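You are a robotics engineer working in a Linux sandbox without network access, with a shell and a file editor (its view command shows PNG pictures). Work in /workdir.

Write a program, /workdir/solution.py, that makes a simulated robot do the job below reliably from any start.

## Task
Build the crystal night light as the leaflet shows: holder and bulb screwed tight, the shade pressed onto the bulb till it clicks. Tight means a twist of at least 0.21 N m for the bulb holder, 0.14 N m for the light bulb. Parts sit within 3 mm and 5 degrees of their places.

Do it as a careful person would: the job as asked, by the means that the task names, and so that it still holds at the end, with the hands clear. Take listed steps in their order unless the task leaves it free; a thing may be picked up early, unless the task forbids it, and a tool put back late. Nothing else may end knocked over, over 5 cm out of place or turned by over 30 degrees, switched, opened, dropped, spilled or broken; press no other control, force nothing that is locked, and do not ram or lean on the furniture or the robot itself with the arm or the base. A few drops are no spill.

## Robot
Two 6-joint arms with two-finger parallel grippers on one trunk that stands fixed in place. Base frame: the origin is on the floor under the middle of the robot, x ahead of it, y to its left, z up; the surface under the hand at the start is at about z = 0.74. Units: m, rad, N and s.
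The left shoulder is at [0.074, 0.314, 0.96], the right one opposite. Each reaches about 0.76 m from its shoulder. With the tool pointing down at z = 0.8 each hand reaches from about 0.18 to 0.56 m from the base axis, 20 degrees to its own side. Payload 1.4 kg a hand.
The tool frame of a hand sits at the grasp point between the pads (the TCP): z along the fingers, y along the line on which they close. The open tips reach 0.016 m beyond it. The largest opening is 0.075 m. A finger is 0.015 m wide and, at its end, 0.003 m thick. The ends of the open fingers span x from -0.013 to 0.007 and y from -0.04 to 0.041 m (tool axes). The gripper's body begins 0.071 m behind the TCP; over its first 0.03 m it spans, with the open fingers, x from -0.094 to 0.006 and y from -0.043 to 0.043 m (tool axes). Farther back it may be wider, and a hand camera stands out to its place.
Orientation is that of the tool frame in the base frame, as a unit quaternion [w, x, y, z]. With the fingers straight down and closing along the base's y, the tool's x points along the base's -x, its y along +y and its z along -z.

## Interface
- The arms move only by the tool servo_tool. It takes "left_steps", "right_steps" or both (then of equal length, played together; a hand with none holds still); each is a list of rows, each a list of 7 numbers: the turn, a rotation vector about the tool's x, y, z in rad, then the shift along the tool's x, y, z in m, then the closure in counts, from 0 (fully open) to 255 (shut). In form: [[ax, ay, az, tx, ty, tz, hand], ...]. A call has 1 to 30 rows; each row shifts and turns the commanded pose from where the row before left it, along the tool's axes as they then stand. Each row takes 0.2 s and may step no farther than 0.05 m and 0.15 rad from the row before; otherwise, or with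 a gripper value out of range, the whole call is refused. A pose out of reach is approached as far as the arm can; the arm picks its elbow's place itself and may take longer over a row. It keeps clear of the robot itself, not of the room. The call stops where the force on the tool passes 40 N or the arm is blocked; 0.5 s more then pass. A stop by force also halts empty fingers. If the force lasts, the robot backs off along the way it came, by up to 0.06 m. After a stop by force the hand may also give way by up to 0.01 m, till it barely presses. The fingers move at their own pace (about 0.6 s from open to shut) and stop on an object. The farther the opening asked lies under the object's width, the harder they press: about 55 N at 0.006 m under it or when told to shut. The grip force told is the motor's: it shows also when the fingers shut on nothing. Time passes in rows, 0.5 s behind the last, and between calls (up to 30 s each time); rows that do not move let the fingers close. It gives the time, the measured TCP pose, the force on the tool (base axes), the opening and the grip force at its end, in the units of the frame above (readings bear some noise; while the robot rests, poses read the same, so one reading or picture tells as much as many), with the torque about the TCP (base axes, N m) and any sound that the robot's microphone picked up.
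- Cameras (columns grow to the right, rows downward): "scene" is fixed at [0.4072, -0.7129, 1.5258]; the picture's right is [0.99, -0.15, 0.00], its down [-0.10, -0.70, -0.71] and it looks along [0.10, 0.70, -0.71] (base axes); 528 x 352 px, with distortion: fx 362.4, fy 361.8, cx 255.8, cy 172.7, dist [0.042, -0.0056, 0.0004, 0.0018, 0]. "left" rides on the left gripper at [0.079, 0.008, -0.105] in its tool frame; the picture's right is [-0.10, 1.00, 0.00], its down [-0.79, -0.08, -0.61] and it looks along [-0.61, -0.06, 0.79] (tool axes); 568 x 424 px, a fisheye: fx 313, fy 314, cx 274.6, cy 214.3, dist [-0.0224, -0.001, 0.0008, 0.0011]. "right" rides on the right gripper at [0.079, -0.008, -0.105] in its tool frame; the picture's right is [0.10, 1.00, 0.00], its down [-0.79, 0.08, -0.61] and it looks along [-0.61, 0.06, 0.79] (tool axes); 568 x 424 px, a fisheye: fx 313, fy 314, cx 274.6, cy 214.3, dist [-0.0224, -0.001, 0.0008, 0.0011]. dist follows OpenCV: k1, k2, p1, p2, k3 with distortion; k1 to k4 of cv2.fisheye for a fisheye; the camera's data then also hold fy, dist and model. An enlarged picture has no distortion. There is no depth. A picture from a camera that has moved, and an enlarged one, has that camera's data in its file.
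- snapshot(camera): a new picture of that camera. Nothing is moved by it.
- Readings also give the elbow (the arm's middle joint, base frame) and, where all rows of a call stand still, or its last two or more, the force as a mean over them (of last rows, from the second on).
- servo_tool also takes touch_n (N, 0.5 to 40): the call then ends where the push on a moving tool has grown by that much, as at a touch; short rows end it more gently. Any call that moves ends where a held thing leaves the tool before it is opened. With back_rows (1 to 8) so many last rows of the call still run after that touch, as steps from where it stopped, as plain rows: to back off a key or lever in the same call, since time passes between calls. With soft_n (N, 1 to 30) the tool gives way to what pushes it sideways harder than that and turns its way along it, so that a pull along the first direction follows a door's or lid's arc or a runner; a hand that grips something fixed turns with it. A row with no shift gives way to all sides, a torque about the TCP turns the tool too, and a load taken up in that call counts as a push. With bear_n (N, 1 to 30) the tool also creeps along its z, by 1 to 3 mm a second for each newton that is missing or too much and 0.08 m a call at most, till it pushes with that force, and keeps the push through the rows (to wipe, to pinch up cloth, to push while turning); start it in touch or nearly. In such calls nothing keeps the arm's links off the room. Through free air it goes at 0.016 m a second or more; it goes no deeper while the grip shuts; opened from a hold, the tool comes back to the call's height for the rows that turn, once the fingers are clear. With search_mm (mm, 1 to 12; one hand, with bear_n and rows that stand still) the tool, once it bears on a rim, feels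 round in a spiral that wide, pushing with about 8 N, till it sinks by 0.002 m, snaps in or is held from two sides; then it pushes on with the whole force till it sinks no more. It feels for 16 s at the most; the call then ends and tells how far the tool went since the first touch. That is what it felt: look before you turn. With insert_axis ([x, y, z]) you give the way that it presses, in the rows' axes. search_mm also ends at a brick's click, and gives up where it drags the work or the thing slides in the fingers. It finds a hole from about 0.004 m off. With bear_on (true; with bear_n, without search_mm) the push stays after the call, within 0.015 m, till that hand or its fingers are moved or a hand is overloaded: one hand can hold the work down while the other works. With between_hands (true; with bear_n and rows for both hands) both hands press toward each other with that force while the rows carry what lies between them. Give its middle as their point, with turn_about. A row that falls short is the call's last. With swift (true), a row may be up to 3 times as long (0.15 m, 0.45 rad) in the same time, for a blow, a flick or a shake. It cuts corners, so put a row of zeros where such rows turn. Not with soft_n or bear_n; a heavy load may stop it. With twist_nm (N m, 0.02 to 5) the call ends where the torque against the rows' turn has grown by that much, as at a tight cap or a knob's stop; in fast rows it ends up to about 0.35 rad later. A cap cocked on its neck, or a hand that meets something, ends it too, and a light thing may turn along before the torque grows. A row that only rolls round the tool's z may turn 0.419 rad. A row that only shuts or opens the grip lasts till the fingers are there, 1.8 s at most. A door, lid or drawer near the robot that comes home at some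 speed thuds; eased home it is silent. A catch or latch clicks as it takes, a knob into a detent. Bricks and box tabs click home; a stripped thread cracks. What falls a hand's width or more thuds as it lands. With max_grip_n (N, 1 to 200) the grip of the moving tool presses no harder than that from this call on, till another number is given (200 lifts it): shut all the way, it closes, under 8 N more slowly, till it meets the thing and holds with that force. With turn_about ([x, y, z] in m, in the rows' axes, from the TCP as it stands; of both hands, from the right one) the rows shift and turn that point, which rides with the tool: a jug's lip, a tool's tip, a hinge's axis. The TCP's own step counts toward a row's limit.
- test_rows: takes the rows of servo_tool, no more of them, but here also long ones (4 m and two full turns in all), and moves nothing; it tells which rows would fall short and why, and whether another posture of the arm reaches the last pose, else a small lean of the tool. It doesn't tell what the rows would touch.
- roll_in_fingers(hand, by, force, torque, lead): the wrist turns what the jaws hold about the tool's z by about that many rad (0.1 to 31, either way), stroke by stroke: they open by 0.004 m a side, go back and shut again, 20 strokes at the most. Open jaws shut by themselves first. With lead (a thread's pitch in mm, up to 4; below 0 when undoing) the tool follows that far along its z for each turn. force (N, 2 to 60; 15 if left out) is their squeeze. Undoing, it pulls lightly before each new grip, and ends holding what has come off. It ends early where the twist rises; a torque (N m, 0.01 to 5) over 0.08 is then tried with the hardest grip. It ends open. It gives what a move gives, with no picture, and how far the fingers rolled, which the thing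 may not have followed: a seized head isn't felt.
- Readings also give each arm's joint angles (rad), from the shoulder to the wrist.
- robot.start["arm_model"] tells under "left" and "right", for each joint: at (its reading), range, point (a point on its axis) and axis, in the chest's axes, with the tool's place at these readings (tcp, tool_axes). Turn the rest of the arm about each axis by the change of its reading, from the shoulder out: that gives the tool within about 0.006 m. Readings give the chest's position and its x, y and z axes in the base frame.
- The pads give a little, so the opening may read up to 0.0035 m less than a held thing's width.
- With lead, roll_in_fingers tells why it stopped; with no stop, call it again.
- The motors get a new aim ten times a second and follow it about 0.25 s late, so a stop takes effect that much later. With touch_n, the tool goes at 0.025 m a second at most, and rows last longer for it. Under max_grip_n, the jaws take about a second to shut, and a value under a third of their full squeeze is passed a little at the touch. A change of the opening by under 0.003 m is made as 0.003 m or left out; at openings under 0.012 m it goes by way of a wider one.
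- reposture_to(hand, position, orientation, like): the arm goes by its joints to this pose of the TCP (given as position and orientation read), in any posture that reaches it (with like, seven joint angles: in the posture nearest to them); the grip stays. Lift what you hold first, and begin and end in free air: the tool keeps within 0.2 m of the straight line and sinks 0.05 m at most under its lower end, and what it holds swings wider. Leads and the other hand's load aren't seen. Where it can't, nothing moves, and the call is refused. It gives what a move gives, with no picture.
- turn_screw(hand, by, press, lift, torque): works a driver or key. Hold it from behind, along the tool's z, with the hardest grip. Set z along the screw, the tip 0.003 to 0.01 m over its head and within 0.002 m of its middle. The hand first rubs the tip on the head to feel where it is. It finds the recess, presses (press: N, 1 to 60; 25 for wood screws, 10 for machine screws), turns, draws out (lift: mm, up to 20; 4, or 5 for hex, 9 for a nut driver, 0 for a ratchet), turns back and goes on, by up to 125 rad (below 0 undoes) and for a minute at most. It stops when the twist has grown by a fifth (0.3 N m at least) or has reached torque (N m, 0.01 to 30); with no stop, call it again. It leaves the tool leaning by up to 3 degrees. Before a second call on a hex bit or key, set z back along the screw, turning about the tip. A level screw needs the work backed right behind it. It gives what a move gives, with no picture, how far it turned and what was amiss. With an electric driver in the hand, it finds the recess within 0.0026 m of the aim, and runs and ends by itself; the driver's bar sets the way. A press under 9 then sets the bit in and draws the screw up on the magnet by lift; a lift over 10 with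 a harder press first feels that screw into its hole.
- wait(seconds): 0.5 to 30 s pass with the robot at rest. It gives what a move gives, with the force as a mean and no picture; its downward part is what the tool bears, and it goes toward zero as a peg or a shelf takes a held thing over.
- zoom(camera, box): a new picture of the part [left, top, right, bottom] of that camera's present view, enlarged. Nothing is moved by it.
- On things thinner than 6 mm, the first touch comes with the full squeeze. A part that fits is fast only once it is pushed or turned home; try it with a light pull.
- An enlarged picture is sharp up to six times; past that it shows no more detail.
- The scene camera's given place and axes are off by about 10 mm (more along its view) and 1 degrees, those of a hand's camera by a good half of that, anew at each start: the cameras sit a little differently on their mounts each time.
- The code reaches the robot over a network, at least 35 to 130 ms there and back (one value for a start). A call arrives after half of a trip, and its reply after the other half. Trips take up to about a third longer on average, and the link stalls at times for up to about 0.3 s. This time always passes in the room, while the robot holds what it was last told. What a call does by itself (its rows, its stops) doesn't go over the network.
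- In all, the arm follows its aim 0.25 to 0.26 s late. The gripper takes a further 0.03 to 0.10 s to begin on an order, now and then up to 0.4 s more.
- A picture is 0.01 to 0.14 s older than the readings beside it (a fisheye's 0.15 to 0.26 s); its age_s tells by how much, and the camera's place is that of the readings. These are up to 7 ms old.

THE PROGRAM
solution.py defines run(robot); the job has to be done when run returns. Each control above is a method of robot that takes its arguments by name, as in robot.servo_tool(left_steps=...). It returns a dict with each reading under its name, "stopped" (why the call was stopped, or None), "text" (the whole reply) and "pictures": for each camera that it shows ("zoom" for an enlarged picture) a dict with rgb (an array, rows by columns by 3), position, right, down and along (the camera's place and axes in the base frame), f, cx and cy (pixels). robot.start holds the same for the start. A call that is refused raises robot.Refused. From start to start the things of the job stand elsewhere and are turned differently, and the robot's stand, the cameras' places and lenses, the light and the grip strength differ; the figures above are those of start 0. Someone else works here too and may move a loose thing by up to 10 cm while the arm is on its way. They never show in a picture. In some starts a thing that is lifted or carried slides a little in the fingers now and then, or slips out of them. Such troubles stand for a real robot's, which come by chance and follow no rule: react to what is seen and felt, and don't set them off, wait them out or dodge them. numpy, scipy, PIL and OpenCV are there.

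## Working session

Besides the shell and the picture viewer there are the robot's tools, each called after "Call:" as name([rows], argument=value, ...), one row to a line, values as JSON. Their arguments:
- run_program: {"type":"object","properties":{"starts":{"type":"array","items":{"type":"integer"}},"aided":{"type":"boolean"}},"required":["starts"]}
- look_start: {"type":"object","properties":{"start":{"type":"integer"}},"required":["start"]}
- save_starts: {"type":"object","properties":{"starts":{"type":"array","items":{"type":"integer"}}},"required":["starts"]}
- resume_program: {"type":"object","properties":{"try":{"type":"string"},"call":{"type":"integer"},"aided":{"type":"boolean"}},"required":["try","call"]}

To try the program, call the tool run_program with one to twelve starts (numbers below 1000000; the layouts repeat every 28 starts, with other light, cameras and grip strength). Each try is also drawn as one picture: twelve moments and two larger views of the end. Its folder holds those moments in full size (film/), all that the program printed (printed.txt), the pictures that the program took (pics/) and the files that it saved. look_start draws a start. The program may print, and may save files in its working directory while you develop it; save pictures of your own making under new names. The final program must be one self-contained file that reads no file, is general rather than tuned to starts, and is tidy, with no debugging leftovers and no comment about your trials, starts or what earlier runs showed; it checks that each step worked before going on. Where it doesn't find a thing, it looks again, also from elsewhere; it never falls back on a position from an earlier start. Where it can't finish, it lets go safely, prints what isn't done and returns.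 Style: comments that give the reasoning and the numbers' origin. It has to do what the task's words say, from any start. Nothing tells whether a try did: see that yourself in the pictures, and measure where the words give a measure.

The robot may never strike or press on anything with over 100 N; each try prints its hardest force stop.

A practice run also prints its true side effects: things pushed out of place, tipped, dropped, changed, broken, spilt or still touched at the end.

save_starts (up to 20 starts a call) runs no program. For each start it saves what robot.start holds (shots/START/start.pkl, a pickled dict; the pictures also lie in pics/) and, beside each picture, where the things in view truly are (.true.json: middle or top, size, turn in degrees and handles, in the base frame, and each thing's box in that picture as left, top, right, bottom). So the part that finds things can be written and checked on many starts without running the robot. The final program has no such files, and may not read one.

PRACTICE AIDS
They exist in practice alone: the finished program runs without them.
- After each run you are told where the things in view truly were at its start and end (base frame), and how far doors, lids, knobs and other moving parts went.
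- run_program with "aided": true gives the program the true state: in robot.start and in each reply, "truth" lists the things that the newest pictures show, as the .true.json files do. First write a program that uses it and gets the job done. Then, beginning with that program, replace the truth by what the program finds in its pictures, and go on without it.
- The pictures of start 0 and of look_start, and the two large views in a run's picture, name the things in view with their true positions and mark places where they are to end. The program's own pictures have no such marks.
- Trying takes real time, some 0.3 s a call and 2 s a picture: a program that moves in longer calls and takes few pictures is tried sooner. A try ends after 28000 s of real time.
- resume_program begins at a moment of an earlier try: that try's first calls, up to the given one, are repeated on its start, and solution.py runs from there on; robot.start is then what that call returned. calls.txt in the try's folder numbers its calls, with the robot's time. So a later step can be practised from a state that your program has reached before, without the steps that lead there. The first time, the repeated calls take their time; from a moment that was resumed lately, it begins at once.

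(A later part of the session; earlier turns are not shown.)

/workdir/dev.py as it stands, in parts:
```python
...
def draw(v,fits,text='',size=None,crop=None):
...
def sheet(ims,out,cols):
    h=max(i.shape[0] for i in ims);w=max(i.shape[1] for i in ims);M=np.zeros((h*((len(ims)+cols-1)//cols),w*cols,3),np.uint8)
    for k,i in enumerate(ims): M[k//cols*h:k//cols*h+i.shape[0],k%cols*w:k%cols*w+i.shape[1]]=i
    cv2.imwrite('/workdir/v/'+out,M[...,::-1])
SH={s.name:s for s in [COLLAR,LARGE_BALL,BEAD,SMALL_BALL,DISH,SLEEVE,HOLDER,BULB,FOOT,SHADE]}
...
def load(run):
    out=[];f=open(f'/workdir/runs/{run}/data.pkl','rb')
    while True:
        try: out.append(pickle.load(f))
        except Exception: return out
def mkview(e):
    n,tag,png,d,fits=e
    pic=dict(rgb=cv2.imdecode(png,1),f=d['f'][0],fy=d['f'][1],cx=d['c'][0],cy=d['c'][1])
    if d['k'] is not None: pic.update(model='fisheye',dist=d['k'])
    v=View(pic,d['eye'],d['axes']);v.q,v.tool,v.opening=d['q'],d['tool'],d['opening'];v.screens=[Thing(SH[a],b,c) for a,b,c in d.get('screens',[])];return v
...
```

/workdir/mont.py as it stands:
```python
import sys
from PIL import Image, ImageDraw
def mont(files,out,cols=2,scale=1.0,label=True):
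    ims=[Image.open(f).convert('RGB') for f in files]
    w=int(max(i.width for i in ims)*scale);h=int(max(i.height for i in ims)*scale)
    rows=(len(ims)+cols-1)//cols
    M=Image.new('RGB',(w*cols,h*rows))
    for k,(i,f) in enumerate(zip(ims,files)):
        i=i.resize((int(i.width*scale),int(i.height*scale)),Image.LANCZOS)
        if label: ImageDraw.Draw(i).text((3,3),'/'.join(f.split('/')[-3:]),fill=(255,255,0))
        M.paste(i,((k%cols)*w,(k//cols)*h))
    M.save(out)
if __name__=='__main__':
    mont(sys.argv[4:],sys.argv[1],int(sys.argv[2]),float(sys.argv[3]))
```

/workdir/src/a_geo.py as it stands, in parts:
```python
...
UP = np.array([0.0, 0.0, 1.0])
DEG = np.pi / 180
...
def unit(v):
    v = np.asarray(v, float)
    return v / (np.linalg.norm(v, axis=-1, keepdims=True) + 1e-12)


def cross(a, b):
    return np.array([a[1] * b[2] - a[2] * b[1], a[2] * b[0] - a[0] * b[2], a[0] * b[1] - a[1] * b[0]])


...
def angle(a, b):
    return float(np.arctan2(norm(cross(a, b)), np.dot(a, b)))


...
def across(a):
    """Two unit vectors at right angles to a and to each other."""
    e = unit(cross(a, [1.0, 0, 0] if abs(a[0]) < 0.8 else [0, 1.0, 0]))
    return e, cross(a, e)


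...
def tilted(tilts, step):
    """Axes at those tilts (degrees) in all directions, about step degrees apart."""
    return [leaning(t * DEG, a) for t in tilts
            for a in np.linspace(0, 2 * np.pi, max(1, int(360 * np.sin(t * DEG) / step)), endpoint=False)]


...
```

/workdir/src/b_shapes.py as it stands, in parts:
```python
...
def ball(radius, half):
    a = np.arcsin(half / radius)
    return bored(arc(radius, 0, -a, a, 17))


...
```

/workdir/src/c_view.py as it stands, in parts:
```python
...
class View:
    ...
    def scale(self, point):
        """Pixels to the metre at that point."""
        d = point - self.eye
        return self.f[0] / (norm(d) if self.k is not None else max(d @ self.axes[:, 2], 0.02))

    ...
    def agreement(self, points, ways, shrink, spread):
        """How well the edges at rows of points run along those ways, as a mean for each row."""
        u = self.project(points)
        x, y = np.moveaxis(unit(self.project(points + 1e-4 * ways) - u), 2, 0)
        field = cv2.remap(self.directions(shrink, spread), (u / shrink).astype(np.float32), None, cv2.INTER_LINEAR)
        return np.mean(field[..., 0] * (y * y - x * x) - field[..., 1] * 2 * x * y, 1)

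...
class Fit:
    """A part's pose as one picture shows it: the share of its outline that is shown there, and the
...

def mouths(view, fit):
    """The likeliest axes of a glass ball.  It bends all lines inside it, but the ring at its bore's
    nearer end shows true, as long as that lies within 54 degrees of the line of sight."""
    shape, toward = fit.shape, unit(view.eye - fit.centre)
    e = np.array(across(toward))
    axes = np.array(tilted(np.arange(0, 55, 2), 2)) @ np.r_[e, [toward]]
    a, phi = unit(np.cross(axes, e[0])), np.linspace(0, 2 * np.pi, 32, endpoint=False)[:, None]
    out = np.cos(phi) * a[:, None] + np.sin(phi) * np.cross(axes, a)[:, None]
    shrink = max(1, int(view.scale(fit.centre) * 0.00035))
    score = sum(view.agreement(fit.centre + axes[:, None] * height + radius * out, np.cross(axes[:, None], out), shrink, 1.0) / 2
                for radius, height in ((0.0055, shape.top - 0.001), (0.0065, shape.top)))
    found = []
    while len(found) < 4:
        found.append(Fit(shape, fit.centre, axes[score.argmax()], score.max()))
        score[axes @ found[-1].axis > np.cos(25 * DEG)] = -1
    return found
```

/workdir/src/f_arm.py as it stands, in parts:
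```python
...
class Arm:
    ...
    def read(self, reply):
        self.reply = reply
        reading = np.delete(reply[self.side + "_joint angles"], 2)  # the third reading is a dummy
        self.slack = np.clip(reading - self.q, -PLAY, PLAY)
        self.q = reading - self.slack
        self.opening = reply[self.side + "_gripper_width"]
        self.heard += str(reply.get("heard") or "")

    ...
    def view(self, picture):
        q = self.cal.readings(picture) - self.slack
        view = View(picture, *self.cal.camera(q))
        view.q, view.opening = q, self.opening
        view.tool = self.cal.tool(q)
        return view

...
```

```bash
cd /workdir && awk '$1>=262 && $1<=342' runs/040_start114/log.txt | cut -c1-170; echo; awk '$1>=539 && $1<=660' runs/040_start114/log.txt | cut -c1-170
```

```text
262 #80 l ball 0.76/1.00 inspect [ 1.1 -0.9  1.2] 0.4541 1.179
262   margin 0.3899 [np.float64(0.64), np.float64(0.25), np.float64(0.2), np.float64(0.16)] 0.6293
262 === grasp large crystal ball left  0.2305 (40, np.int64(0)) 40
262    TRUTH l ball [387 210 769] t0 y-176;
266 #81 l ball 0.89/1.00 measure [ 0.4 -0.5  0.6] 0.1563
268 #82 l ball 0.91/1.00 measure [1.1 0.3 0.9] 0.3064
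269 #83 l ball 0.86/1.00 measure [-1.4  0.6 -1.2] 0.5558
277 at grasp 0.9249 6 [-0.7 -0.8 -0.2]
279 gripped 0.0444 13.5
281 TROUBLE the large crystal ball is not where it was
281 LOCATE large crystal ball
284 #84 l ball 0.75/1.00 new [387.7 209.5 767.3] 0.202 -1.273 0.7159 0.56
284    TRUTH l ball [388 209 769] t0 y-174;
290 #87 l ball 0.78/1.00 inspect [2.9 0.  1.8] 0.4308 0.5657
290   margin 0.3811 [np.float64(0.63), np.float64(0.25), np.float64(0.2), np.float64(0.17)] 0.3059
290 === grasp large crystal ball left  0.3533 (45, np.int64(0)) 45
290    TRUTH l ball [388 209 769] t0 y-174;
294 #88 l ball 0.89/1.00 measure [ 0.1 -0.8  1.2] 0.1211
296 #89 l ball 0.88/1.00 measure [-0.3 -0.5  0.1] 0.1842
297 #90 l ball 0.92/1.00 measure [ 0.3  0.1 -0.2] 0.8962
304 at grasp 0.8398 5 [ 0.9  0.3 -0.2]
306 gripped 0.0451 13.8
308 TROUBLE the large crystal ball is not where it was
313 LOCATE large crystal ball
316 #91 l ball 0.66/1.00 new [412.3 198.7 772.3] 2.159 6.976 0.7899 0.56
316    TRUTH l ball [413 199 771] t57 y-160;
318 #93 l ball 0.27/1.00 new [514.6 236.7 761. ] 1.462 -4.186 0.4787 0.6948
323 #95 l ball 0.60/1.00 inspect [ 1.7  0.  -1. ] 0.7367 1.423
323   margin 0.04889 [np.float64(0.31), np.float64(0.26), np.float64(0.21), np.float64(0.18)] 23.64
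326 #96 l ball 0.65/1.00 inspect [-1.1 -0.6  0.3] 2.718 23.86
326   margin -0.05575 [np.float64(0.31), np.float64(0.26), np.float64(0.22), np.float64(0.2)] 23.64
331 #97 l ball 0.65/1.00 inspect [ 1.1  1.7 -1.1] 2.911 24.28
331   margin -0.02854 [np.float64(0.29), np.float64(0.24), np.float64(0.23), np.float64(0.21)] 43.12
334 #98 l ball 0.69/1.00 inspect [ 0.5 -1.5  1.5] 5.144 38.39
334   margin -0.1409 [np.float64(0.33), np.float64(0.29), np.float64(0.22), np.float64(0.21)] 43.12
337 #99 l ball 0.62/1.00 inspect [-0.5  0.3 -0.2] 4.604 42.78
337   margin -0.2183 [np.float64(0.26), np.float64(0.2), np.float64(0.18), np.float64(0.18)] 43.12
341 #100 l ball 0.60/1.00 inspect [ 0.1 -0.1 -0.1] 9.865 35.29
341   margin -0.0869 [np.float64(0.31), np.float64(0.26), np.float64(0.23), np.float64(0.23)] 27.25
341 === grasp large crystal ball left  0.4812 (40, np.int64(0)) 12.88
341    TRUTH l ball [413 199 771] t57 y-160;

539    TRUTH l ball [473  80 756] t0 y31;
539 ##### STEP 6 call 383 cpu 79
545 #153 p dish 0.79/1.00 inspect [1.  1.3 1.2] 0.8647 0.09874
545   margin 0.004463 [0.79, 0.78] 0.8647
548 #154 p dish 0.82/1.00 inspect [-1.1 -1.7 -0.5] 0.7123 0.4913
548   margin 0.04375 [0.82, 0.78] 0.7123
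553 #155 p dish 0.83/1.00 inspect [-0.1  1.1  0.7] 0.9436 1.297
553   margin 0.09858 [0.83, 0.77] 0.9436
553 === grasp drip dish left  0.8083 (30, np.int64(2)) 30
553    TRUTH p dish [341 411 759] t0 y63;
558 #156 p dish 0.67/1.00 measure [ 1.1 -0.8 -0.2] 1.02
560 #157 p dish 0.57/0.98 measure [0.6 1.4 0.3] 0.3097
561 #158 p dish 0.50/0.95 measure [-0.4  0.  -0.4] 0.06108
561 TROUBLE the drip dish is not where it was
567 LOCATE drip dish
569 #159 p dish 0.80/1.00 new [340.9 413.8 760. ] 0.2954 4.99 0.9005 0.56
569    TRUTH p dish [341 411 759] t0 y63;
573 #162 p dish 0.78/1.00 inspect [2.3 0.5 0. ] 0.9217 0.7714
573   margin 0.002702 [0.78, 0.78] 0.9217
576 #163 p dish 0.83/1.00 inspect [-0.4 -1.7 -0.3] 0.6268 0.416
576   margin 0.04962 [0.83, 0.78] 0.6268
582 #164 p dish 0.83/1.00 inspect [-1.1  1.4  0.4] 1.006 1.251
582   margin 0.107 [0.83, 0.77] 1.006
582 === grasp drip dish left  0.8244 (35, np.int64(2)) 35
582    TRUTH p dish [341 411 759] t0 y63;
586 #165 p dish 0.69/1.00 measure [1.6 0.  0.4] 0.9118
587 #166 p dish 0.68/1.00 measure [ 0.6 -0.5  0.2] 0.1626
589 #167 p dish 0.63/0.96 measure [-0.4  0.1 -0.3] 0.1329
592 at grasp 0.4782 2 [-0.4 -0.4 -0.3]
594 gripped 0.021 14.2
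595 #168 p dish 0.72/0.90 hold [ 0.9 -0.   0.4] 0.5437 [ 2.5 -0.  13.7] 34.79 -0.2442
601 TROUBLE the drip dish is not where it was
601 LOCATE drip dish
604 #169 p dish 0.75/0.91 new [409.  345.2 759.4] 0.7645 0.7405 0.8629 0.56
604    TRUTH p dish [410 344 759] t0 y45;
614 #172 p dish 0.77/1.00 inspect [1.7 0.2 0.4] 0.6955 1.019
614   margin 0.03553 [0.77, 0.81] 179.4
617 #173 p dish 0.82/1.00 inspect [-1.1 -1.1  0.1] 0.5013 178.9
617   margin 0.009466 [0.82, 0.78] 0.5013
622 #174 p dish 0.81/1.00 inspect [-0.   1.4  0. ] 0.8702 1.158
622   margin 0.06097 [0.81, 0.76] 0.5013
626 #175 p dish 0.77/1.00 inspect [ 1.3 -0.5  0.6] 0.5277 0.4232
626   margin 0.07337 [0.77, 0.75] 0.5013
628 #176 p dish 0.78/1.00 inspect [-0.1 -0.3 -0.3] 0.409 0.1118
628   margin 0.08138 [0.78, 0.77] 0.5013
628 === grasp drip dish left  0.7136 (40, np.int64(2)) 40
628    TRUTH p dish [410 344 759] t0 y45;
632 #177 p dish 0.24/1.00 measure [  1.8  -2.8 -16.9] 5.83
632 TROUBLE the drip dish is not where it was
632 LOCATE drip dish
635 #178 p dish 0.84/1.00 new [378.8 346.3 760. ] 0.3878 1.379 0.83 0.56
635    TRUTH p dish [380 346 759] t0 y45;
641 #181 p dish 0.78/1.00 inspect [ 2.8 -1.1 -0.2] 0.7375 0.7348
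641   margin 0.04193 [0.78, 0.82] 179.4
645 #182 p dish 0.82/1.00 inspect [-1.1 -0.7  0.1] 0.3679 179.1
645   margin 0.006826 [0.82, 0.77] 0.3679
650 #183 p dish 0.82/1.00 inspect [-0.1  1.2  0.1] 0.9096 1.053
650   margin 0.06646 [0.82, 0.76] 0.9096
653 #184 p dish 0.77/1.00 inspect [ 1.1 -0.4  0.2] 0.4709 0.7206
653   margin 0.07764 [0.77, 0.76] 0.9096
656 #185 p dish 0.78/1.00 inspect [-0.3 -0.3  0. ] 0.3574 0.9834
656   margin 0.09283 [0.78, 0.76] 0.9096
656 === grasp drip dish left  0.784 (40, np.int64(2)) 40
656    TRUTH p dish [380 346 759] t0 y45;
660 #186 p dish 0.72/1.00 measure [ 0.9 -0.2  0.3] 0.6249
```

```bash
cd /workdir && awk '$1>=1176 && $1<=1212' runs/040_start115/log.txt | cut -c1-170; grep -v "^[0-9]* #[0-9]" runs/040_start115/log.txt | tail -38 | grep -v "margin\|at grasp\|gripped\|dragged"| cut -c1-150;  grep -v "^[0-9]* #[0-9]" runs/040_start114/log.txt | tail -36 | grep -v "margin\|at grasp\|gripped\|dragged"| cut -c1-150
```

```text
1176 TROUBLE the small crystal ball can't be found
1176 ##### STEP 6 call 897 cpu 148
1182 #481 p dish 0.79/1.00 inspect [-0.1 -4.8  2.1] 18.45 1.611
1182   margin 0.1445 [0.79, 0.64] 18.45
1182 === grasp drip dish left  0.6775 (45, np.int64(2)) 26.57
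1182    TRUTH p dish [641 193 757] t19 y70;
1185 #482 p dish 0.76/1.00 measure [-3.2  0.3 -0.5] 0.2867
1186 #483 p dish 0.70/0.95 measure [ 4.1 -0.6  4.5] 1.029
1188 #484 p dish 0.47/0.96 measure [-3.2  0.9 -5.1] 2.122
1188 TROUBLE the drip dish is not where it was
1194 LOCATE drip dish
1196 #485 p dish 0.76/1.00 new [642.  196.  757.1] 18.74 -2.654 0.9126 0.56
1196    TRUTH p dish [641 195 757] t19 y69;
1201 #488 p dish 0.79/1.00 inspect [ 0.2 -0.3 -0.7] 18.8 0.2055
1201   margin 0.1592 [0.79, 0.63] 18.8
1201 === grasp drip dish left  1.21 (50, np.int64(2)) 32.55
1201    TRUTH p dish [641 195 757] t19 y69;
1203 #489 p dish 0.77/1.00 measure [-0.1  0.7  0.2] 0.3156
1205 #490 p dish 0.71/1.00 measure [ 0.5 -1.2  0.5] 0.2222
1207 #491 p dish 0.62/0.97 measure [-1.2  0.4 -0.4] 0.4145
1209 at grasp 0.5442 2 [ 0.6 -0.   0.5]
1211 gripped 0.0216 10.1
1432    TRUTH holder [ 368 -157  755] t90 y114;
1432 ##### STEP 9 call 1084 cpu 177
1438 === grasp light bulb right  0.2011 (65, np.int64(0)) 6.656
1438    TRUTH t bulb [ 420 -422  764] t73 y64;
  FORCED DROP at [0.4901, -0.2436, 0.9061]
  STOP the held thing left the tool
1456 TROUBLE the light bulb is not where it was
1456 LOCATE light bulb
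1458    TRUTH t bulb [ 466 -290  764] t73 y-46;
1464 === grasp light bulb right  3.029 (90, np.int64(5)) 18.87
1464    TRUTH t bulb [ 466 -290  764] t73 y-46;
1478 SET ASIDE light bulb
1492    TRUTH t bulb [ 529 -140  756] t73 y-70;
1492 ##### STEP 10 call 1132 cpu 183
1497 === grasp small lampshade right  2.425 (45, np.int64(2)) 45
1497    TRUTH pshade [ 593 -289  795] t0 y50;
  FORCED DROP at [0.5427, -0.1347, 0.9909]
  STOP the held thing left the tool
1516 TROUBLE the small lampshade is not where it was
1516 LOCATE small lampshade
1517    TRUTH pshade [ 579 -176  793] t6 y40;
1524 === grasp small lampshade right  2.759 (45, np.int64(2)) 43.86
1524    TRUTH pshade [ 579 -176  793] t6 y40;
1533 SET ASIDE small lampshade
1546    TRUTH pshade [ 548 -341  795] t0 y16;
1548 END ['t foot'] cpu 189
  STOP the held thing left the tool
872 TROUBLE the light bulb is not where it was
872 LOCATE light bulb
874    TRUTH t bulb [ 577 -211  756] t73 y150;
887 === grasp small lampshade right shift 0.5154 (10, np.int64(1)) 10
887    TRUTH t bulb [ 577 -211  756] t73 y150;
925 === grasp light bulb right  3.53 (55, np.int64(5)) 23.41
925    TRUTH t bulb [ 577 -211  756] t73 y150;
941 SET ASIDE light bulb
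958    TRUTH t bulb [ 306 -402  756] t73 y-128;
958 ##### STEP 10 call 674 cpu 120
965 === grasp small lampshade right  2.087 (45, np.int64(2)) 45
965    TRUTH pshade [ 412 -261  795] t0 y169;
  FORCED DROP at [0.4033, -0.0475, 1.0489]
  STOP the held thing left the tool
982 TROUBLE the small lampshade is not where it was
982 LOCATE small lampshade
984    TRUTH pshade [438 -55 791] t4 y152;
990 === grasp small lampshade right  2.085 (45, np.int64(2)) 45
990    TRUTH pshade [438 -55 791] t4 y152;
1000 SET ASIDE small lampshade
1009    TRUTH pshade [ 412 -261  795] t0 y129;
1012 END ['t foot'] cpu 126
```

```bash
cd /workdir && cat tl.py | head -20; python3 tl.py 040_start114 95 96 97 98 99 100 157 158; awk '$1>=341 && $1<=366' runs/040_start114/log.txt | cut -c1-170
```

```text
# usage: tl.py run n1 n2 ... [-r] : montage of debug pictures
import sys,subprocess
run=sys.argv[1];ns=sys.argv[2:]
cols=min(4,len(ns));subprocess.run(['python3','mont.py','v/a.png',str(cols),str(min(1,1400/cols/568))]+['runs/%s/d%03d.jpg'%(run,int(n)) for n in ns])
341 #100 l ball 0.60/1.00 inspect [ 0.1 -0.1 -0.1] 9.865 35.29
341   margin -0.0869 [np.float64(0.31), np.float64(0.26), np.float64(0.23), np.float64(0.23)] 27.25
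341 === grasp large crystal ball left  0.4812 (40, np.int64(0)) 12.88
341    TRUTH l ball [413 199 771] t57 y-160;
346 #101 l ball 0.63/1.00 measure [-0.4 -0.4 -0.5] 1.168
348 #102 l ball 0.66/1.00 measure [1.2 0.3 0.7] 0.6882
349 #103 l ball 0.68/1.00 measure [-1.7  0.1 -0.2] 1.411
354 at grasp 0.5862 4 [-0.2  0.3 -0.2]
356 gripped 0.0444 16.1
358 #104 l ball 0.63/1.00 hold [-1.   0.   0.3] 1.39 [-3.9  0.   4.2] 37.68 -0.2804
365 TROUBLE the large crystal ball is not where it was
365 LOCATE large crystal ball
```

View /workdir/v/a.png

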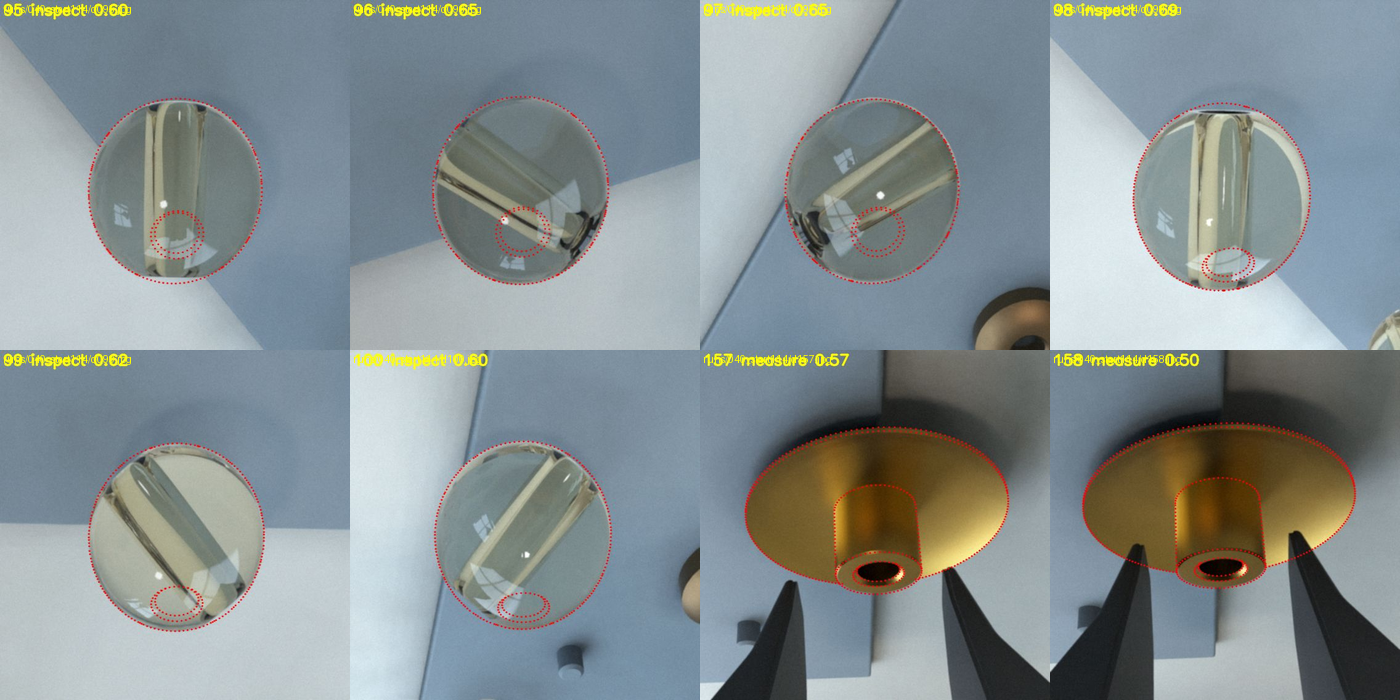

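```bash
cd /workdir && grep -B3 -H "stopped in row.*left the tool" runs/*/log.txt | cut -c1-190 | head -60; cat t23.py | head -30; sed -n 1,60p dev.py
```

```text
runs/017_start11/log.txt-126 #34 s bead 0.95/1.00 measure [-0.85 -0.33 -0.24] 0.04808
runs/017_start11/log.txt-131 at grasp 0.7637 4 [-0.41 -0.37 -0.64]
runs/017_start11/log.txt-133 gripped 0.0231 12.2 [ 1.2   0.69 13.08] [ 2.04  0.   13.27]
runs/017_start11/log.txt:  STOP stopped in row 4 (left hand): the held thing left the tool; the commanded pose is now the measured one
--
runs/039_start93/log.txt-111 gripped 0.0328 10.3
runs/039_start93/log.txt-113 #56 collar 0.95/0.91 hold [ 3.2 -0.1  0. ] 0.1813 [ 4.6 -0.1  9.8] 40.96 -0.008106
runs/039_start93/log.txt-113 way 0.1932 0 0.002
runs/039_start93/log.txt:  STOP stopped in row 7 (left hand): the held thing left the tool; the commanded pose is now the measured one
--
runs/040_start114/log.txt-269 #83 l ball 0.86/1.00 measure [-1.4  0.6 -1.2] 0.5558
runs/040_start114/log.txt-277 at grasp 0.9249 6 [-0.7 -0.8 -0.2]
runs/040_start114/log.txt-279 gripped 0.0444 13.5
runs/040_start114/log.txt:  STOP stopped in row 4 (left hand): the held thing left the tool; the commanded pose is now the measured one
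--
runs/040_start114/log.txt-297 #90 l ball 0.92/1.00 measure [ 0.3  0.1 -0.2] 0.8962
runs/040_start114/log.txt-304 at grasp 0.8398 5 [ 0.9  0.3 -0.2]
runs/040_start114/log.txt-306 gripped 0.0451 13.8
runs/040_start114/log.txt:  STOP stopped in row 5 (left hand): the held thing left the tool; the commanded pose is now the measured one
from dev import *
import json
def truth(n):
    T={}
    for f in glob.glob('/workdir/shots/%d/**/*.true.json'%n,recursive=True):
        d=json.load(open(f))
        for t in (d if isinstance(d,list) else d['things']): T[t['name']]=t
    return T
if __name__=='__main__':
  ims=[]
  for n in range(20):
    T=truth(n);k=280;im=np.full((int(.8*k),int(1.25*k),3),235,np.uint8)
    px=lambda p:(int((.65-p[1])*k*16),int((.9-p[0])*k*16))
    for nm,t in sorted(T.items(),key=lambda x:'board' not in x[0]):
        c=np.array(t['centre'])
        if nm in SH:
            col={'foot':(120,70,20),'llar':(90,50,0),'ball':(0,160,160),'bead':(220,170,0),'dish':(220,170,0),'eeve':(230,120,110),'lder':(0,0,0),'bulb':(255,0,255),'hade':(190,180,120)}[nm[-4:]]
            cv2.circle(im,px(c),int(SH[nm].radius*k*16),col,-1,cv2.LINE_AA,4)
            if t['tilt']>4 and SH[nm] not in (HOLDER,):cv2.putText(im,'%d'%t['tilt'],(px(c)[0]//16+5,px(c)[1]//16),0,.33,(255,0,0),1,cv2.LINE_AA)
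        else:
            R=turn(UP*t['yaw']*DEG);s=np.array(t['size'])/2
            P=np.array([px(c+R@[a*s[0],b*s[1],0]) for a,b in((1,1),(1,-1),(-1,-1),(-1,1))])
            cv2.fillConvexPoly(im,P,(130,160,210) if 'board' in nm else (200,200,200),cv2.LINE_AA,4)
    for y in(.3,-.3):
        for r in(.44,.62):cv2.circle(im,px([.06,y]),int(r*k*16),(0,150,0),1,cv2.LINE_AA,4)
    cv2.line(im,px([.171,.435]),px([.171,-.435]),(0,0,0),1,cv2.LINE_AA,4)
    cv2.putText(im,str(n),(3,14),0,.5,(0,0,0),1);im[:,-1]=0;im[-1]=0;ims.append(im)
  sheet(ims,'a.png',4)
import pickle,glob,os,time,sys
for f in sorted(glob.glob('/workdir/src/[a-w]*_*.py')): exec(open(f).read())
np.set_printoptions(precision=2,suppress=True,linewidth=170)
def draw(v,fits,text='',size=None,crop=None):
    im=np.clip(v.rgb,0,255).astype(np.uint8).copy()
    for f,col in zip(fits,[(255,0,0),(0,255,0),(0,255,255),(255,0,255)]*9):
        _,_,w,u,n=v.lines(f.shape,f.centre,f.axis,5/v.scale(f.centre))
        for p in u:
            if np.abs(p).max()<5000: cv2.circle(im,tuple(int(x) for x in np.round(p*16)),8,col,-1,cv2.LINE_AA,4)
    if crop:
        f=fits[0];c=v.project(f.centre);r=f.shape.reach*v.scale(f.centre)*crop
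        k=(size or 400)/2/r;im=cv2.warpAffine(im,np.float32([[k,0,k*(r-c[0])],[0,k,k*(r-c[1])]]),(size or 400,)*2,flags=cv2.INTER_CUBIC)
    elif size: im=cv2.resize(im,(size,int(size*im.shape[0]/im.shape[1])),interpolation=cv2.INTER_AREA)
    for i,t in enumerate(text.split('\n')): cv2.putText(im,t,(3,12+13*i),0,.42,(255,255,0),1,cv2.LINE_AA)
    return im
def sheet(ims,out,cols):
    h=max(i.shape[0] for i in ims);w=max(i.shape[1] for i in ims);M=np.zeros((h*((len(ims)+cols-1)//cols),w*cols,3),np.uint8)
    for k,i in enumerate(ims): M[k//cols*h:k//cols*h+i.shape[0],k%cols*w:k%cols*w+i.shape[1]]=i
    cv2.imwrite('/workdir/v/'+out,M[...,::-1])
SH={s.name:s for s in [COLLAR,LARGE_BALL,BEAD,SMALL_BALL,DISH,SLEEVE,HOLDER,BULB,FOOT,SHADE]}
def axes_all(tilts,step=20):
    return [leaning(t*DEG,a) for t in tilts for a in np.arange(0,2*np.pi,2*np.pi/max(1,int(360*np.sin(t*DEG)/step)))]
def load(run):
    out=[];f=open(f'/workdir/runs/{run}/data.pkl','rb')
    while True:
        try: out.append(pickle.load(f))
        except Exception: return out
def mkview(e):
    n,tag,png,d,fits=e
    pic=dict(rgb=cv2.imdecode(png,1),f=d['f'][0],fy=d['f'][1],cx=d['c'][0],cy=d['c'][1])
    if d['k'] is not None: pic.update(model='fisheye',dist=d['k'])
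    v=View(pic,d['eye'],d['axes']);v.q,v.tool,v.opening=d['q'],d['tool'],d['opening'];v.screens=[Thing(SH[a],b,c) for a,b,c in d.get('screens',[])];return v
SH['rod']=ROD
class FakeRobot:
    def __init__(s,n=19): s.start=pickle.load(open(f'/workdir/shots/{n}/start.pkl','rb'))
def offline(path,n=19):
    j=Job(FakeRobot(n));robot=j.robot
    class U(pickle.Unpickler):
        def persistent_load(u,k): return robot if k=='robot' else SH.get(k)
        def find_class(u,m,k): return globals()[k] if k in globals() and 'numpy' not in m else super().find_class(m,k)
    j.__dict__.update(U(open('/workdir/runs/'+path+'.pkl','rb')).load())
    j.say=lambda *w:print(*w)
    return j
```

```bash
cd /workdir && cat > t51.py <<'E'
from dev import *
def band(view, fit, axes):
    toward=unit(view.eye-fit.centre);e=np.array(across(toward));R=fit.shape.radius
    phi=np.arange(0,180,2)*DEG;way=np.c_[np.cos(phi),np.sin(phi)]@e;side=np.cross(toward,way)
    a,b=(x.ravel()[:,None] for x in np.meshgrid(np.linspace(-.6,.6,9)*R,np.linspace(-.009,.009,19)))
    shrink=max(1,int(view.scale(fit.centre)*0.00035))
    s=view.agreement(fit.centre+a*way[:,None]+b*side[:,None],np.broadcast_to(way[:,None],(90,len(a),3)),shrink,1.0)
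    return phi,s,way,side
if __name__=='__main__':
  ims=[]
  for run in sys.argv[1:]:
    N=[]
    for e in load(run):
        if e[1]=='inspect' and 'ball' in e[4][0][0]:
            v=mkview(e);nm,c,ax,sc=e[4][0];f=Fit(SH[nm],c,ax,sc)
            phi,s,way,side=band(v,f,None);k=s.argmax();m=mouths(v,f)
            print(run,e[0],nm[:5],'band %.2f'%s[k],'off-vertical plane %.1f'%(np.arcsin(side[k][2])/DEG),'mouth %.2f tilt %.0f, from sight %.0f, off plane %.1f'%(m[0].score,angle(m[0].axis,UP)/DEG,angle(m[0].axis,unit(v.eye-c))/DEG,np.arcsin(m[0].axis@side[k])/DEG),side[k])
            N.append(side[k]);ims.append(draw(v,[m[0]],'%d %.2f'%(e[0],s[k]),200,1.2))
  sheet(ims,'a.png',7)
E
python3 t51.py 040_start114 040_start115 039_start84 039_start85 039_start86 039_start88 039_start89 039_start93
```

```text
040_start114 80 large band 0.08 off-vertical plane 4.0 mouth 0.64 tilt 1, from sight 28, off plane 4.3 [-0.12 -0.99  0.07]
040_start114 87 large band 0.09 off-vertical plane 5.1 mouth 0.63 tilt 0, from sight 28, off plane 5.2 [-0.09 -0.99  0.09]
040_start114 95 large band 0.33 off-vertical plane -4.4 mouth 0.31 tilt 24, from sight 50, off plane -14.3 [-0.39 -0.92 -0.08]
040_start114 96 large band 0.39 off-vertical plane 17.6 mouth 0.31 tilt 43, from sight 54, off plane 1.7 [-0.53 -0.79  0.3 ]
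040_start114 97 large band 0.33 off-vertical plane -20.9 mouth 0.30 tilt 46, from sight 50, off plane 1.9 [-0.17 -0.92 -0.36]
040_start114 98 large band 0.45 off-vertical plane -4.9 mouth 0.33 tilt 83, from sight 52, off plane -33.3 [-0.36 -0.93 -0.09]
040_start114 99 large band 0.36 off-vertical plane 23.6 mouth 0.26 tilt 95, from sight 54, off plane -39.0 [-0.54 -0.74  0.4 ]
040_start114 100 large band 0.28 off-vertical plane -29.6 mouth 0.30 tilt 27, from sight 54, off plane -11.3 [-0.09 -0.87 -0.49]
040_start114 109 large band 0.03 off-vertical plane 12.8 mouth 0.51 tilt 1, from sight 24, off plane 14.2 [ 0.87 -0.43  0.22]
040_start114 134 small band 0.05 off-vertical plane -7.4 mouth 0.58 tilt 1, from sight 28, off plane -7.2 [-0.36 -0.92 -0.13]
040_start114 146 small band 0.04 off-vertical plane -3.6 mouth 0.59 tilt 2, from sight 26, off plane -5.0 [-0.67 -0.74 -0.06]
040_start115 59 large band 0.24 off-vertical plane -3.7 mouth 0.56 tilt 1, from sight 28, off plane -3.9 [-0.06 -1.   -0.06]
040_start115 280 small band 0.20 off-vertical plane -1.5 mouth 0.52 tilt 1, from sight 28, off plane -0.7 [-0.15 -0.99 -0.03]
039_start84 54 large band 0.05 off-vertical plane -2.1 mouth 0.57 tilt 1, from sight 28, off plane -0.8 [-0.09 -1.   -0.04]
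039_start84 85 small band 0.02 off-vertical plane 34.6 mouth 0.41 tilt 57, from sight 16, off plane -16.0 [ 0.73 -0.39  0.57]
039_start84 92 small band 0.09 off-vertical plane -4.4 mouth 0.44 tilt 1, from sight 28, off plane -4.5 [ 0.25 -0.97 -0.08]
039_start85 61 large band 0.23 off-vertical plane 17.0 mouth 0.35 tilt 35, from sight 42, off plane -3.3 [ 0.94 -0.19  0.29]
039_start85 69 large band 0.06 off-vertical plane -3.1 mouth 0.55 tilt 1, from sight 28, off plane -3.5 [-0.66 -0.75 -0.05]
039_start85 93 small band 0.09 off-vertical plane -4.1 mouth 0.55 tilt 1, from sight 26, off plane -4.9 [-0.48 -0.87 -0.07]
039_start86 60 large band 0.06 off-vertical plane 3.3 mouth 0.59 tilt 1, from sight 26, off plane 2.7 [-0.16 -0.99  0.06]
039_start86 85 small band 0.06 off-vertical plane -7.3 mouth 0.61 tilt 1, from sight 26, off plane -7.4 [-0.36 -0.92 -0.13]
039_start88 71 large band 0.06 off-vertical plane -3.5 mouth 0.44 tilt 1, from sight 26, off plane -2.6 [ 0.37 -0.93 -0.06]
039_start88 96 small band 0.07 off-vertical plane -4.6 mouth 0.56 tilt 1, from sight 26, off plane -4.2 [-0.18 -0.98 -0.08]
039_start89 63 large band 0.01 off-vertical plane 3.1 mouth 0.55 tilt 1, from sight 26, off plane 3.1 [ 0.22 -0.98  0.05]
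039_start89 68 large band 0.05 off-vertical plane -4.5 mouth 0.52 tilt 1, from sight 26, off plane -4.4 [ 0.09 -0.99 -0.08]
039_start89 93 small band 0.07 off-vertical plane -4.0 mouth 0.60 tilt 1, from sight 28, off plane -4.5 [-0.21 -0.97 -0.07]
```

View /workdir/v/a.png

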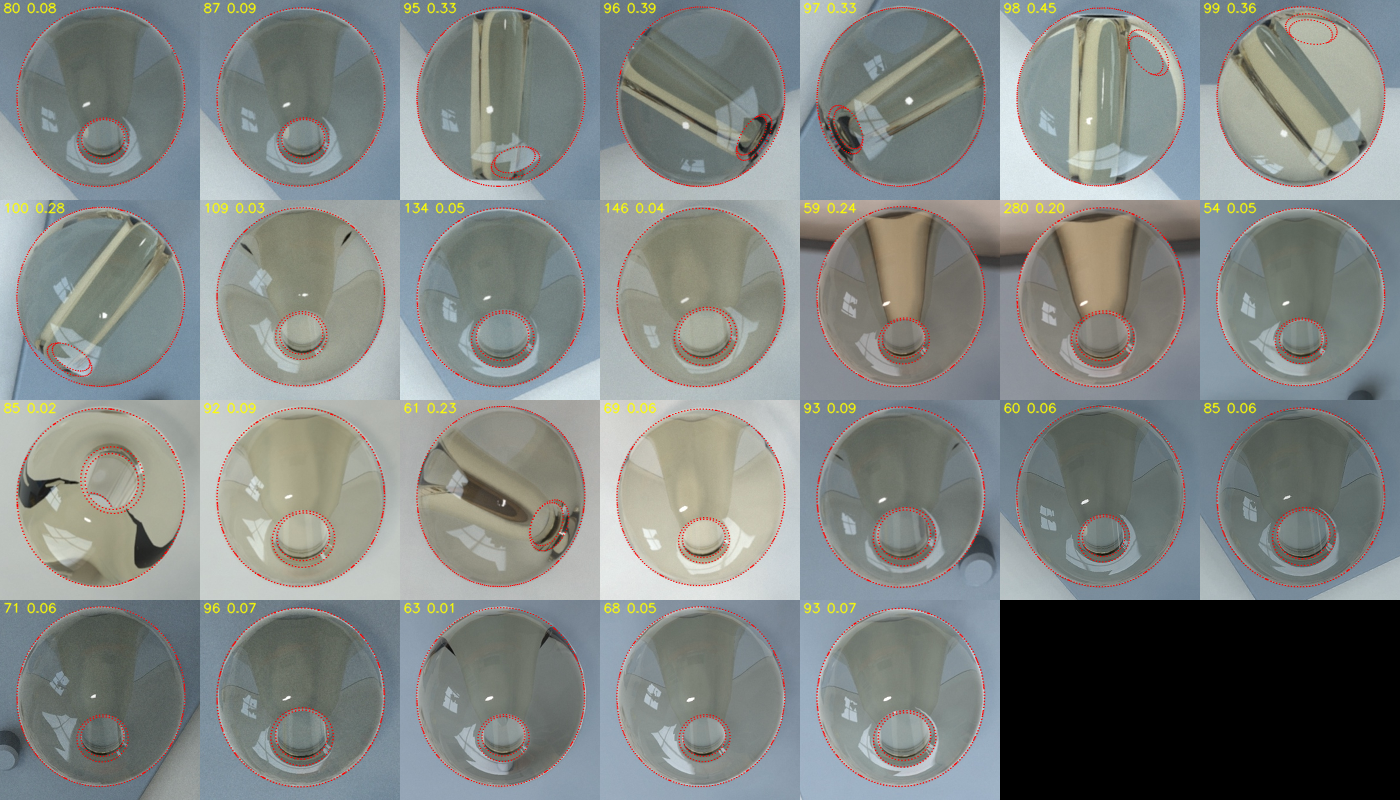

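```bash
cd /workdir && cp -r src old/src_ctx9a && cat ed.py && cat > /tmp/p.py <<'E'
import sys;sys.path.insert(0,'/workdir')
from ed import edit
s=open('/workdir/src/c_view.py').read()
i=s.index('def mouths(')
open('/workdir/src/c_view.py','w').write(s[:i]+'''def bore_scores(view, fit, axes):
    """How well each of those axes suits a glass ball.  The glass bends all lines inside it, yet the
    bore's sides still run its way through the picture, 8 mm from the middle, and the ring at its
    nearer end shows true up to 54 degrees from the line of sight."""
    shape, toward = fit.shape, unit(view.eye - fit.centre)
    shrink = max(1, int(view.scale(fit.centre) * 0.00035))
    phi = np.arange(0, 180, 2) * DEG
    ways = (np.c_[np.cos(phi), np.sin(phi)] @ np.array(across(toward)))[:, None]
    normals = np.cross(toward, ways)
    along, aside = (a.reshape(-1, 1) for a in np.meshgrid(np.linspace(-0.6, 0.6, 9) * shape.radius, np.linspace(-0.009, 0.009, 19)))
    band = view.agreement(fit.centre + along * ways + aside * normals, ways, shrink, 1.0)
    scores = band.max() * np.exp(-(axes @ normals[band.argmax(), 0] / (7 * DEG)) ** 2)

    facing = np.abs(axes @ toward) > np.cos(54 * DEG)
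    ends = (axes * np.sign(axes @ toward)[:, None])[facing, None]
    e, phi = unit(np.cross(ends, ways[0])), np.arange(32)[:, None] * np.pi / 16
    out = np.cos(phi) * e + np.sin(phi) * np.cross(ends, e)
    rings = np.full(len(axes), 0.22)  # where no ring can show, it counts like a chance likeness
    rings[facing] = sum(view.agreement(fit.centre + ends * height + radius * out, np.cross(ends, out), shrink, 1.0) / 2
                        for radius, height in ((0.0055, shape.top - 0.001), (0.0065, shape.top)))
    return scores + rings


''')
E
python3 /tmp/p.py; cat > t52.py <<'E'
from dev import *
AX=np.array(tilted(np.arange(0,91,2),2))
for run in sys.argv[1:]:
    tot=0;last=-9
    for e in load(run):
        if e[1]=='inspect' and 'ball' in e[4][0][0]:
            v=mkview(e);nm,c,ax,sc=e[4][0];f=Fit(SH[nm],c,ax,sc)
            t=time.time();s=bore_scores(v,f,AX);tot=s+(tot if e[0]==last+1 else 0);last=e[0]
            a=AX[tot.argmax()];print(run,e[0],nm[:5],'tilt %.0f'%(angle(a,UP)/DEG),a,'margin %.2f'%(tot.max()-tot[np.abs(AX@a)<np.cos(20*DEG)].max()),'%.2f'%(time.time()-t))
E
python3 t52.py 040_start114 040_start115 039_start84 039_start85 039_start86 039_start88 039_start89
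```

```text
def edit(path,*pairs):
    s=open(path).read()
    for a,b in zip(pairs[::2],pairs[1::2]):
        if isinstance(a,tuple):
            i=s.index(a[0]);k=s.index(a[1],i) if a[1] else len(s);assert s.count(a[0])==1,a[0];s=s[:i]+b+s[k:]
        else:
            assert s.count(a)==1,(s.count(a),a);s=s.replace(a,b)
    open(path,'w').write(s)
040_start114 80 large tilt 0 [0. 0. 1.] margin 0.39 0.03
040_start114 87 large tilt 0 [0. 0. 1.] margin 0.36 0.03
040_start114 95 large tilt 88 [-0.92  0.39  0.03] margin 0.00 0.03
040_start114 96 large tilt 64 [ 0.82 -0.37  0.44] margin 0.19 0.02
040_start114 97 large tilt 60 [ 0.8  -0.34  0.5 ] margin 0.41 0.03
040_start114 98 large tilt 60 [ 0.8  -0.34  0.5 ] margin 0.48 0.03
040_start114 99 large tilt 60 [ 0.8  -0.34  0.5 ] margin 0.67 0.03
040_start114 100 large tilt 62 [ 0.81 -0.34  0.47] margin 1.02 0.03
040_start114 109 large tilt 0 [0. 0. 1.] margin 0.26 0.03
040_start114 134 small tilt 0 [0. 0. 1.] margin 0.35 0.03
040_start114 146 small tilt 2 [0.02 0.03 1.  ] margin 0.34 0.03
040_start115 59 large tilt 2 [0.03 0.   1.  ] margin 0.21 0.03
040_start115 280 small tilt 2 [0.03 0.   1.  ] margin 0.17 0.03
039_start84 54 large tilt 2 [-0.02 -0.03  1.  ] margin 0.34 0.03
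039_start84 85 small tilt 58 [-0.85 -0.07  0.53] margin 0.17 0.03
039_start84 92 small tilt 4 [-0.   -0.07  1.  ] margin 0.20 0.03
039_start85 61 large tilt 34 [-0.21  0.52  0.83] margin 0.09 0.02
039_start85 69 large tilt 0 [0. 0. 1.] margin 0.31 0.02
039_start85 93 small tilt 0 [0. 0. 1.] margin 0.31 0.02
039_start86 60 large tilt 0 [0. 0. 1.] margin 0.32 0.03
039_start86 85 small tilt 0 [0. 0. 1.] margin 0.29 0.03
039_start88 71 large tilt 2 [-0.02 -0.03  1.  ] margin 0.20 0.03
039_start88 96 small tilt 2 [-0.02 -0.03  1.  ] margin 0.32 0.02
039_start89 63 large tilt 2 [-0.03  0.    1.  ] margin 0.32 0.03
039_start89 68 large tilt 0 [0. 0. 1.] margin 0.31 0.02
039_start89 93 small tilt 0 [0. 0. 1.] margin 0.36 0.03
```

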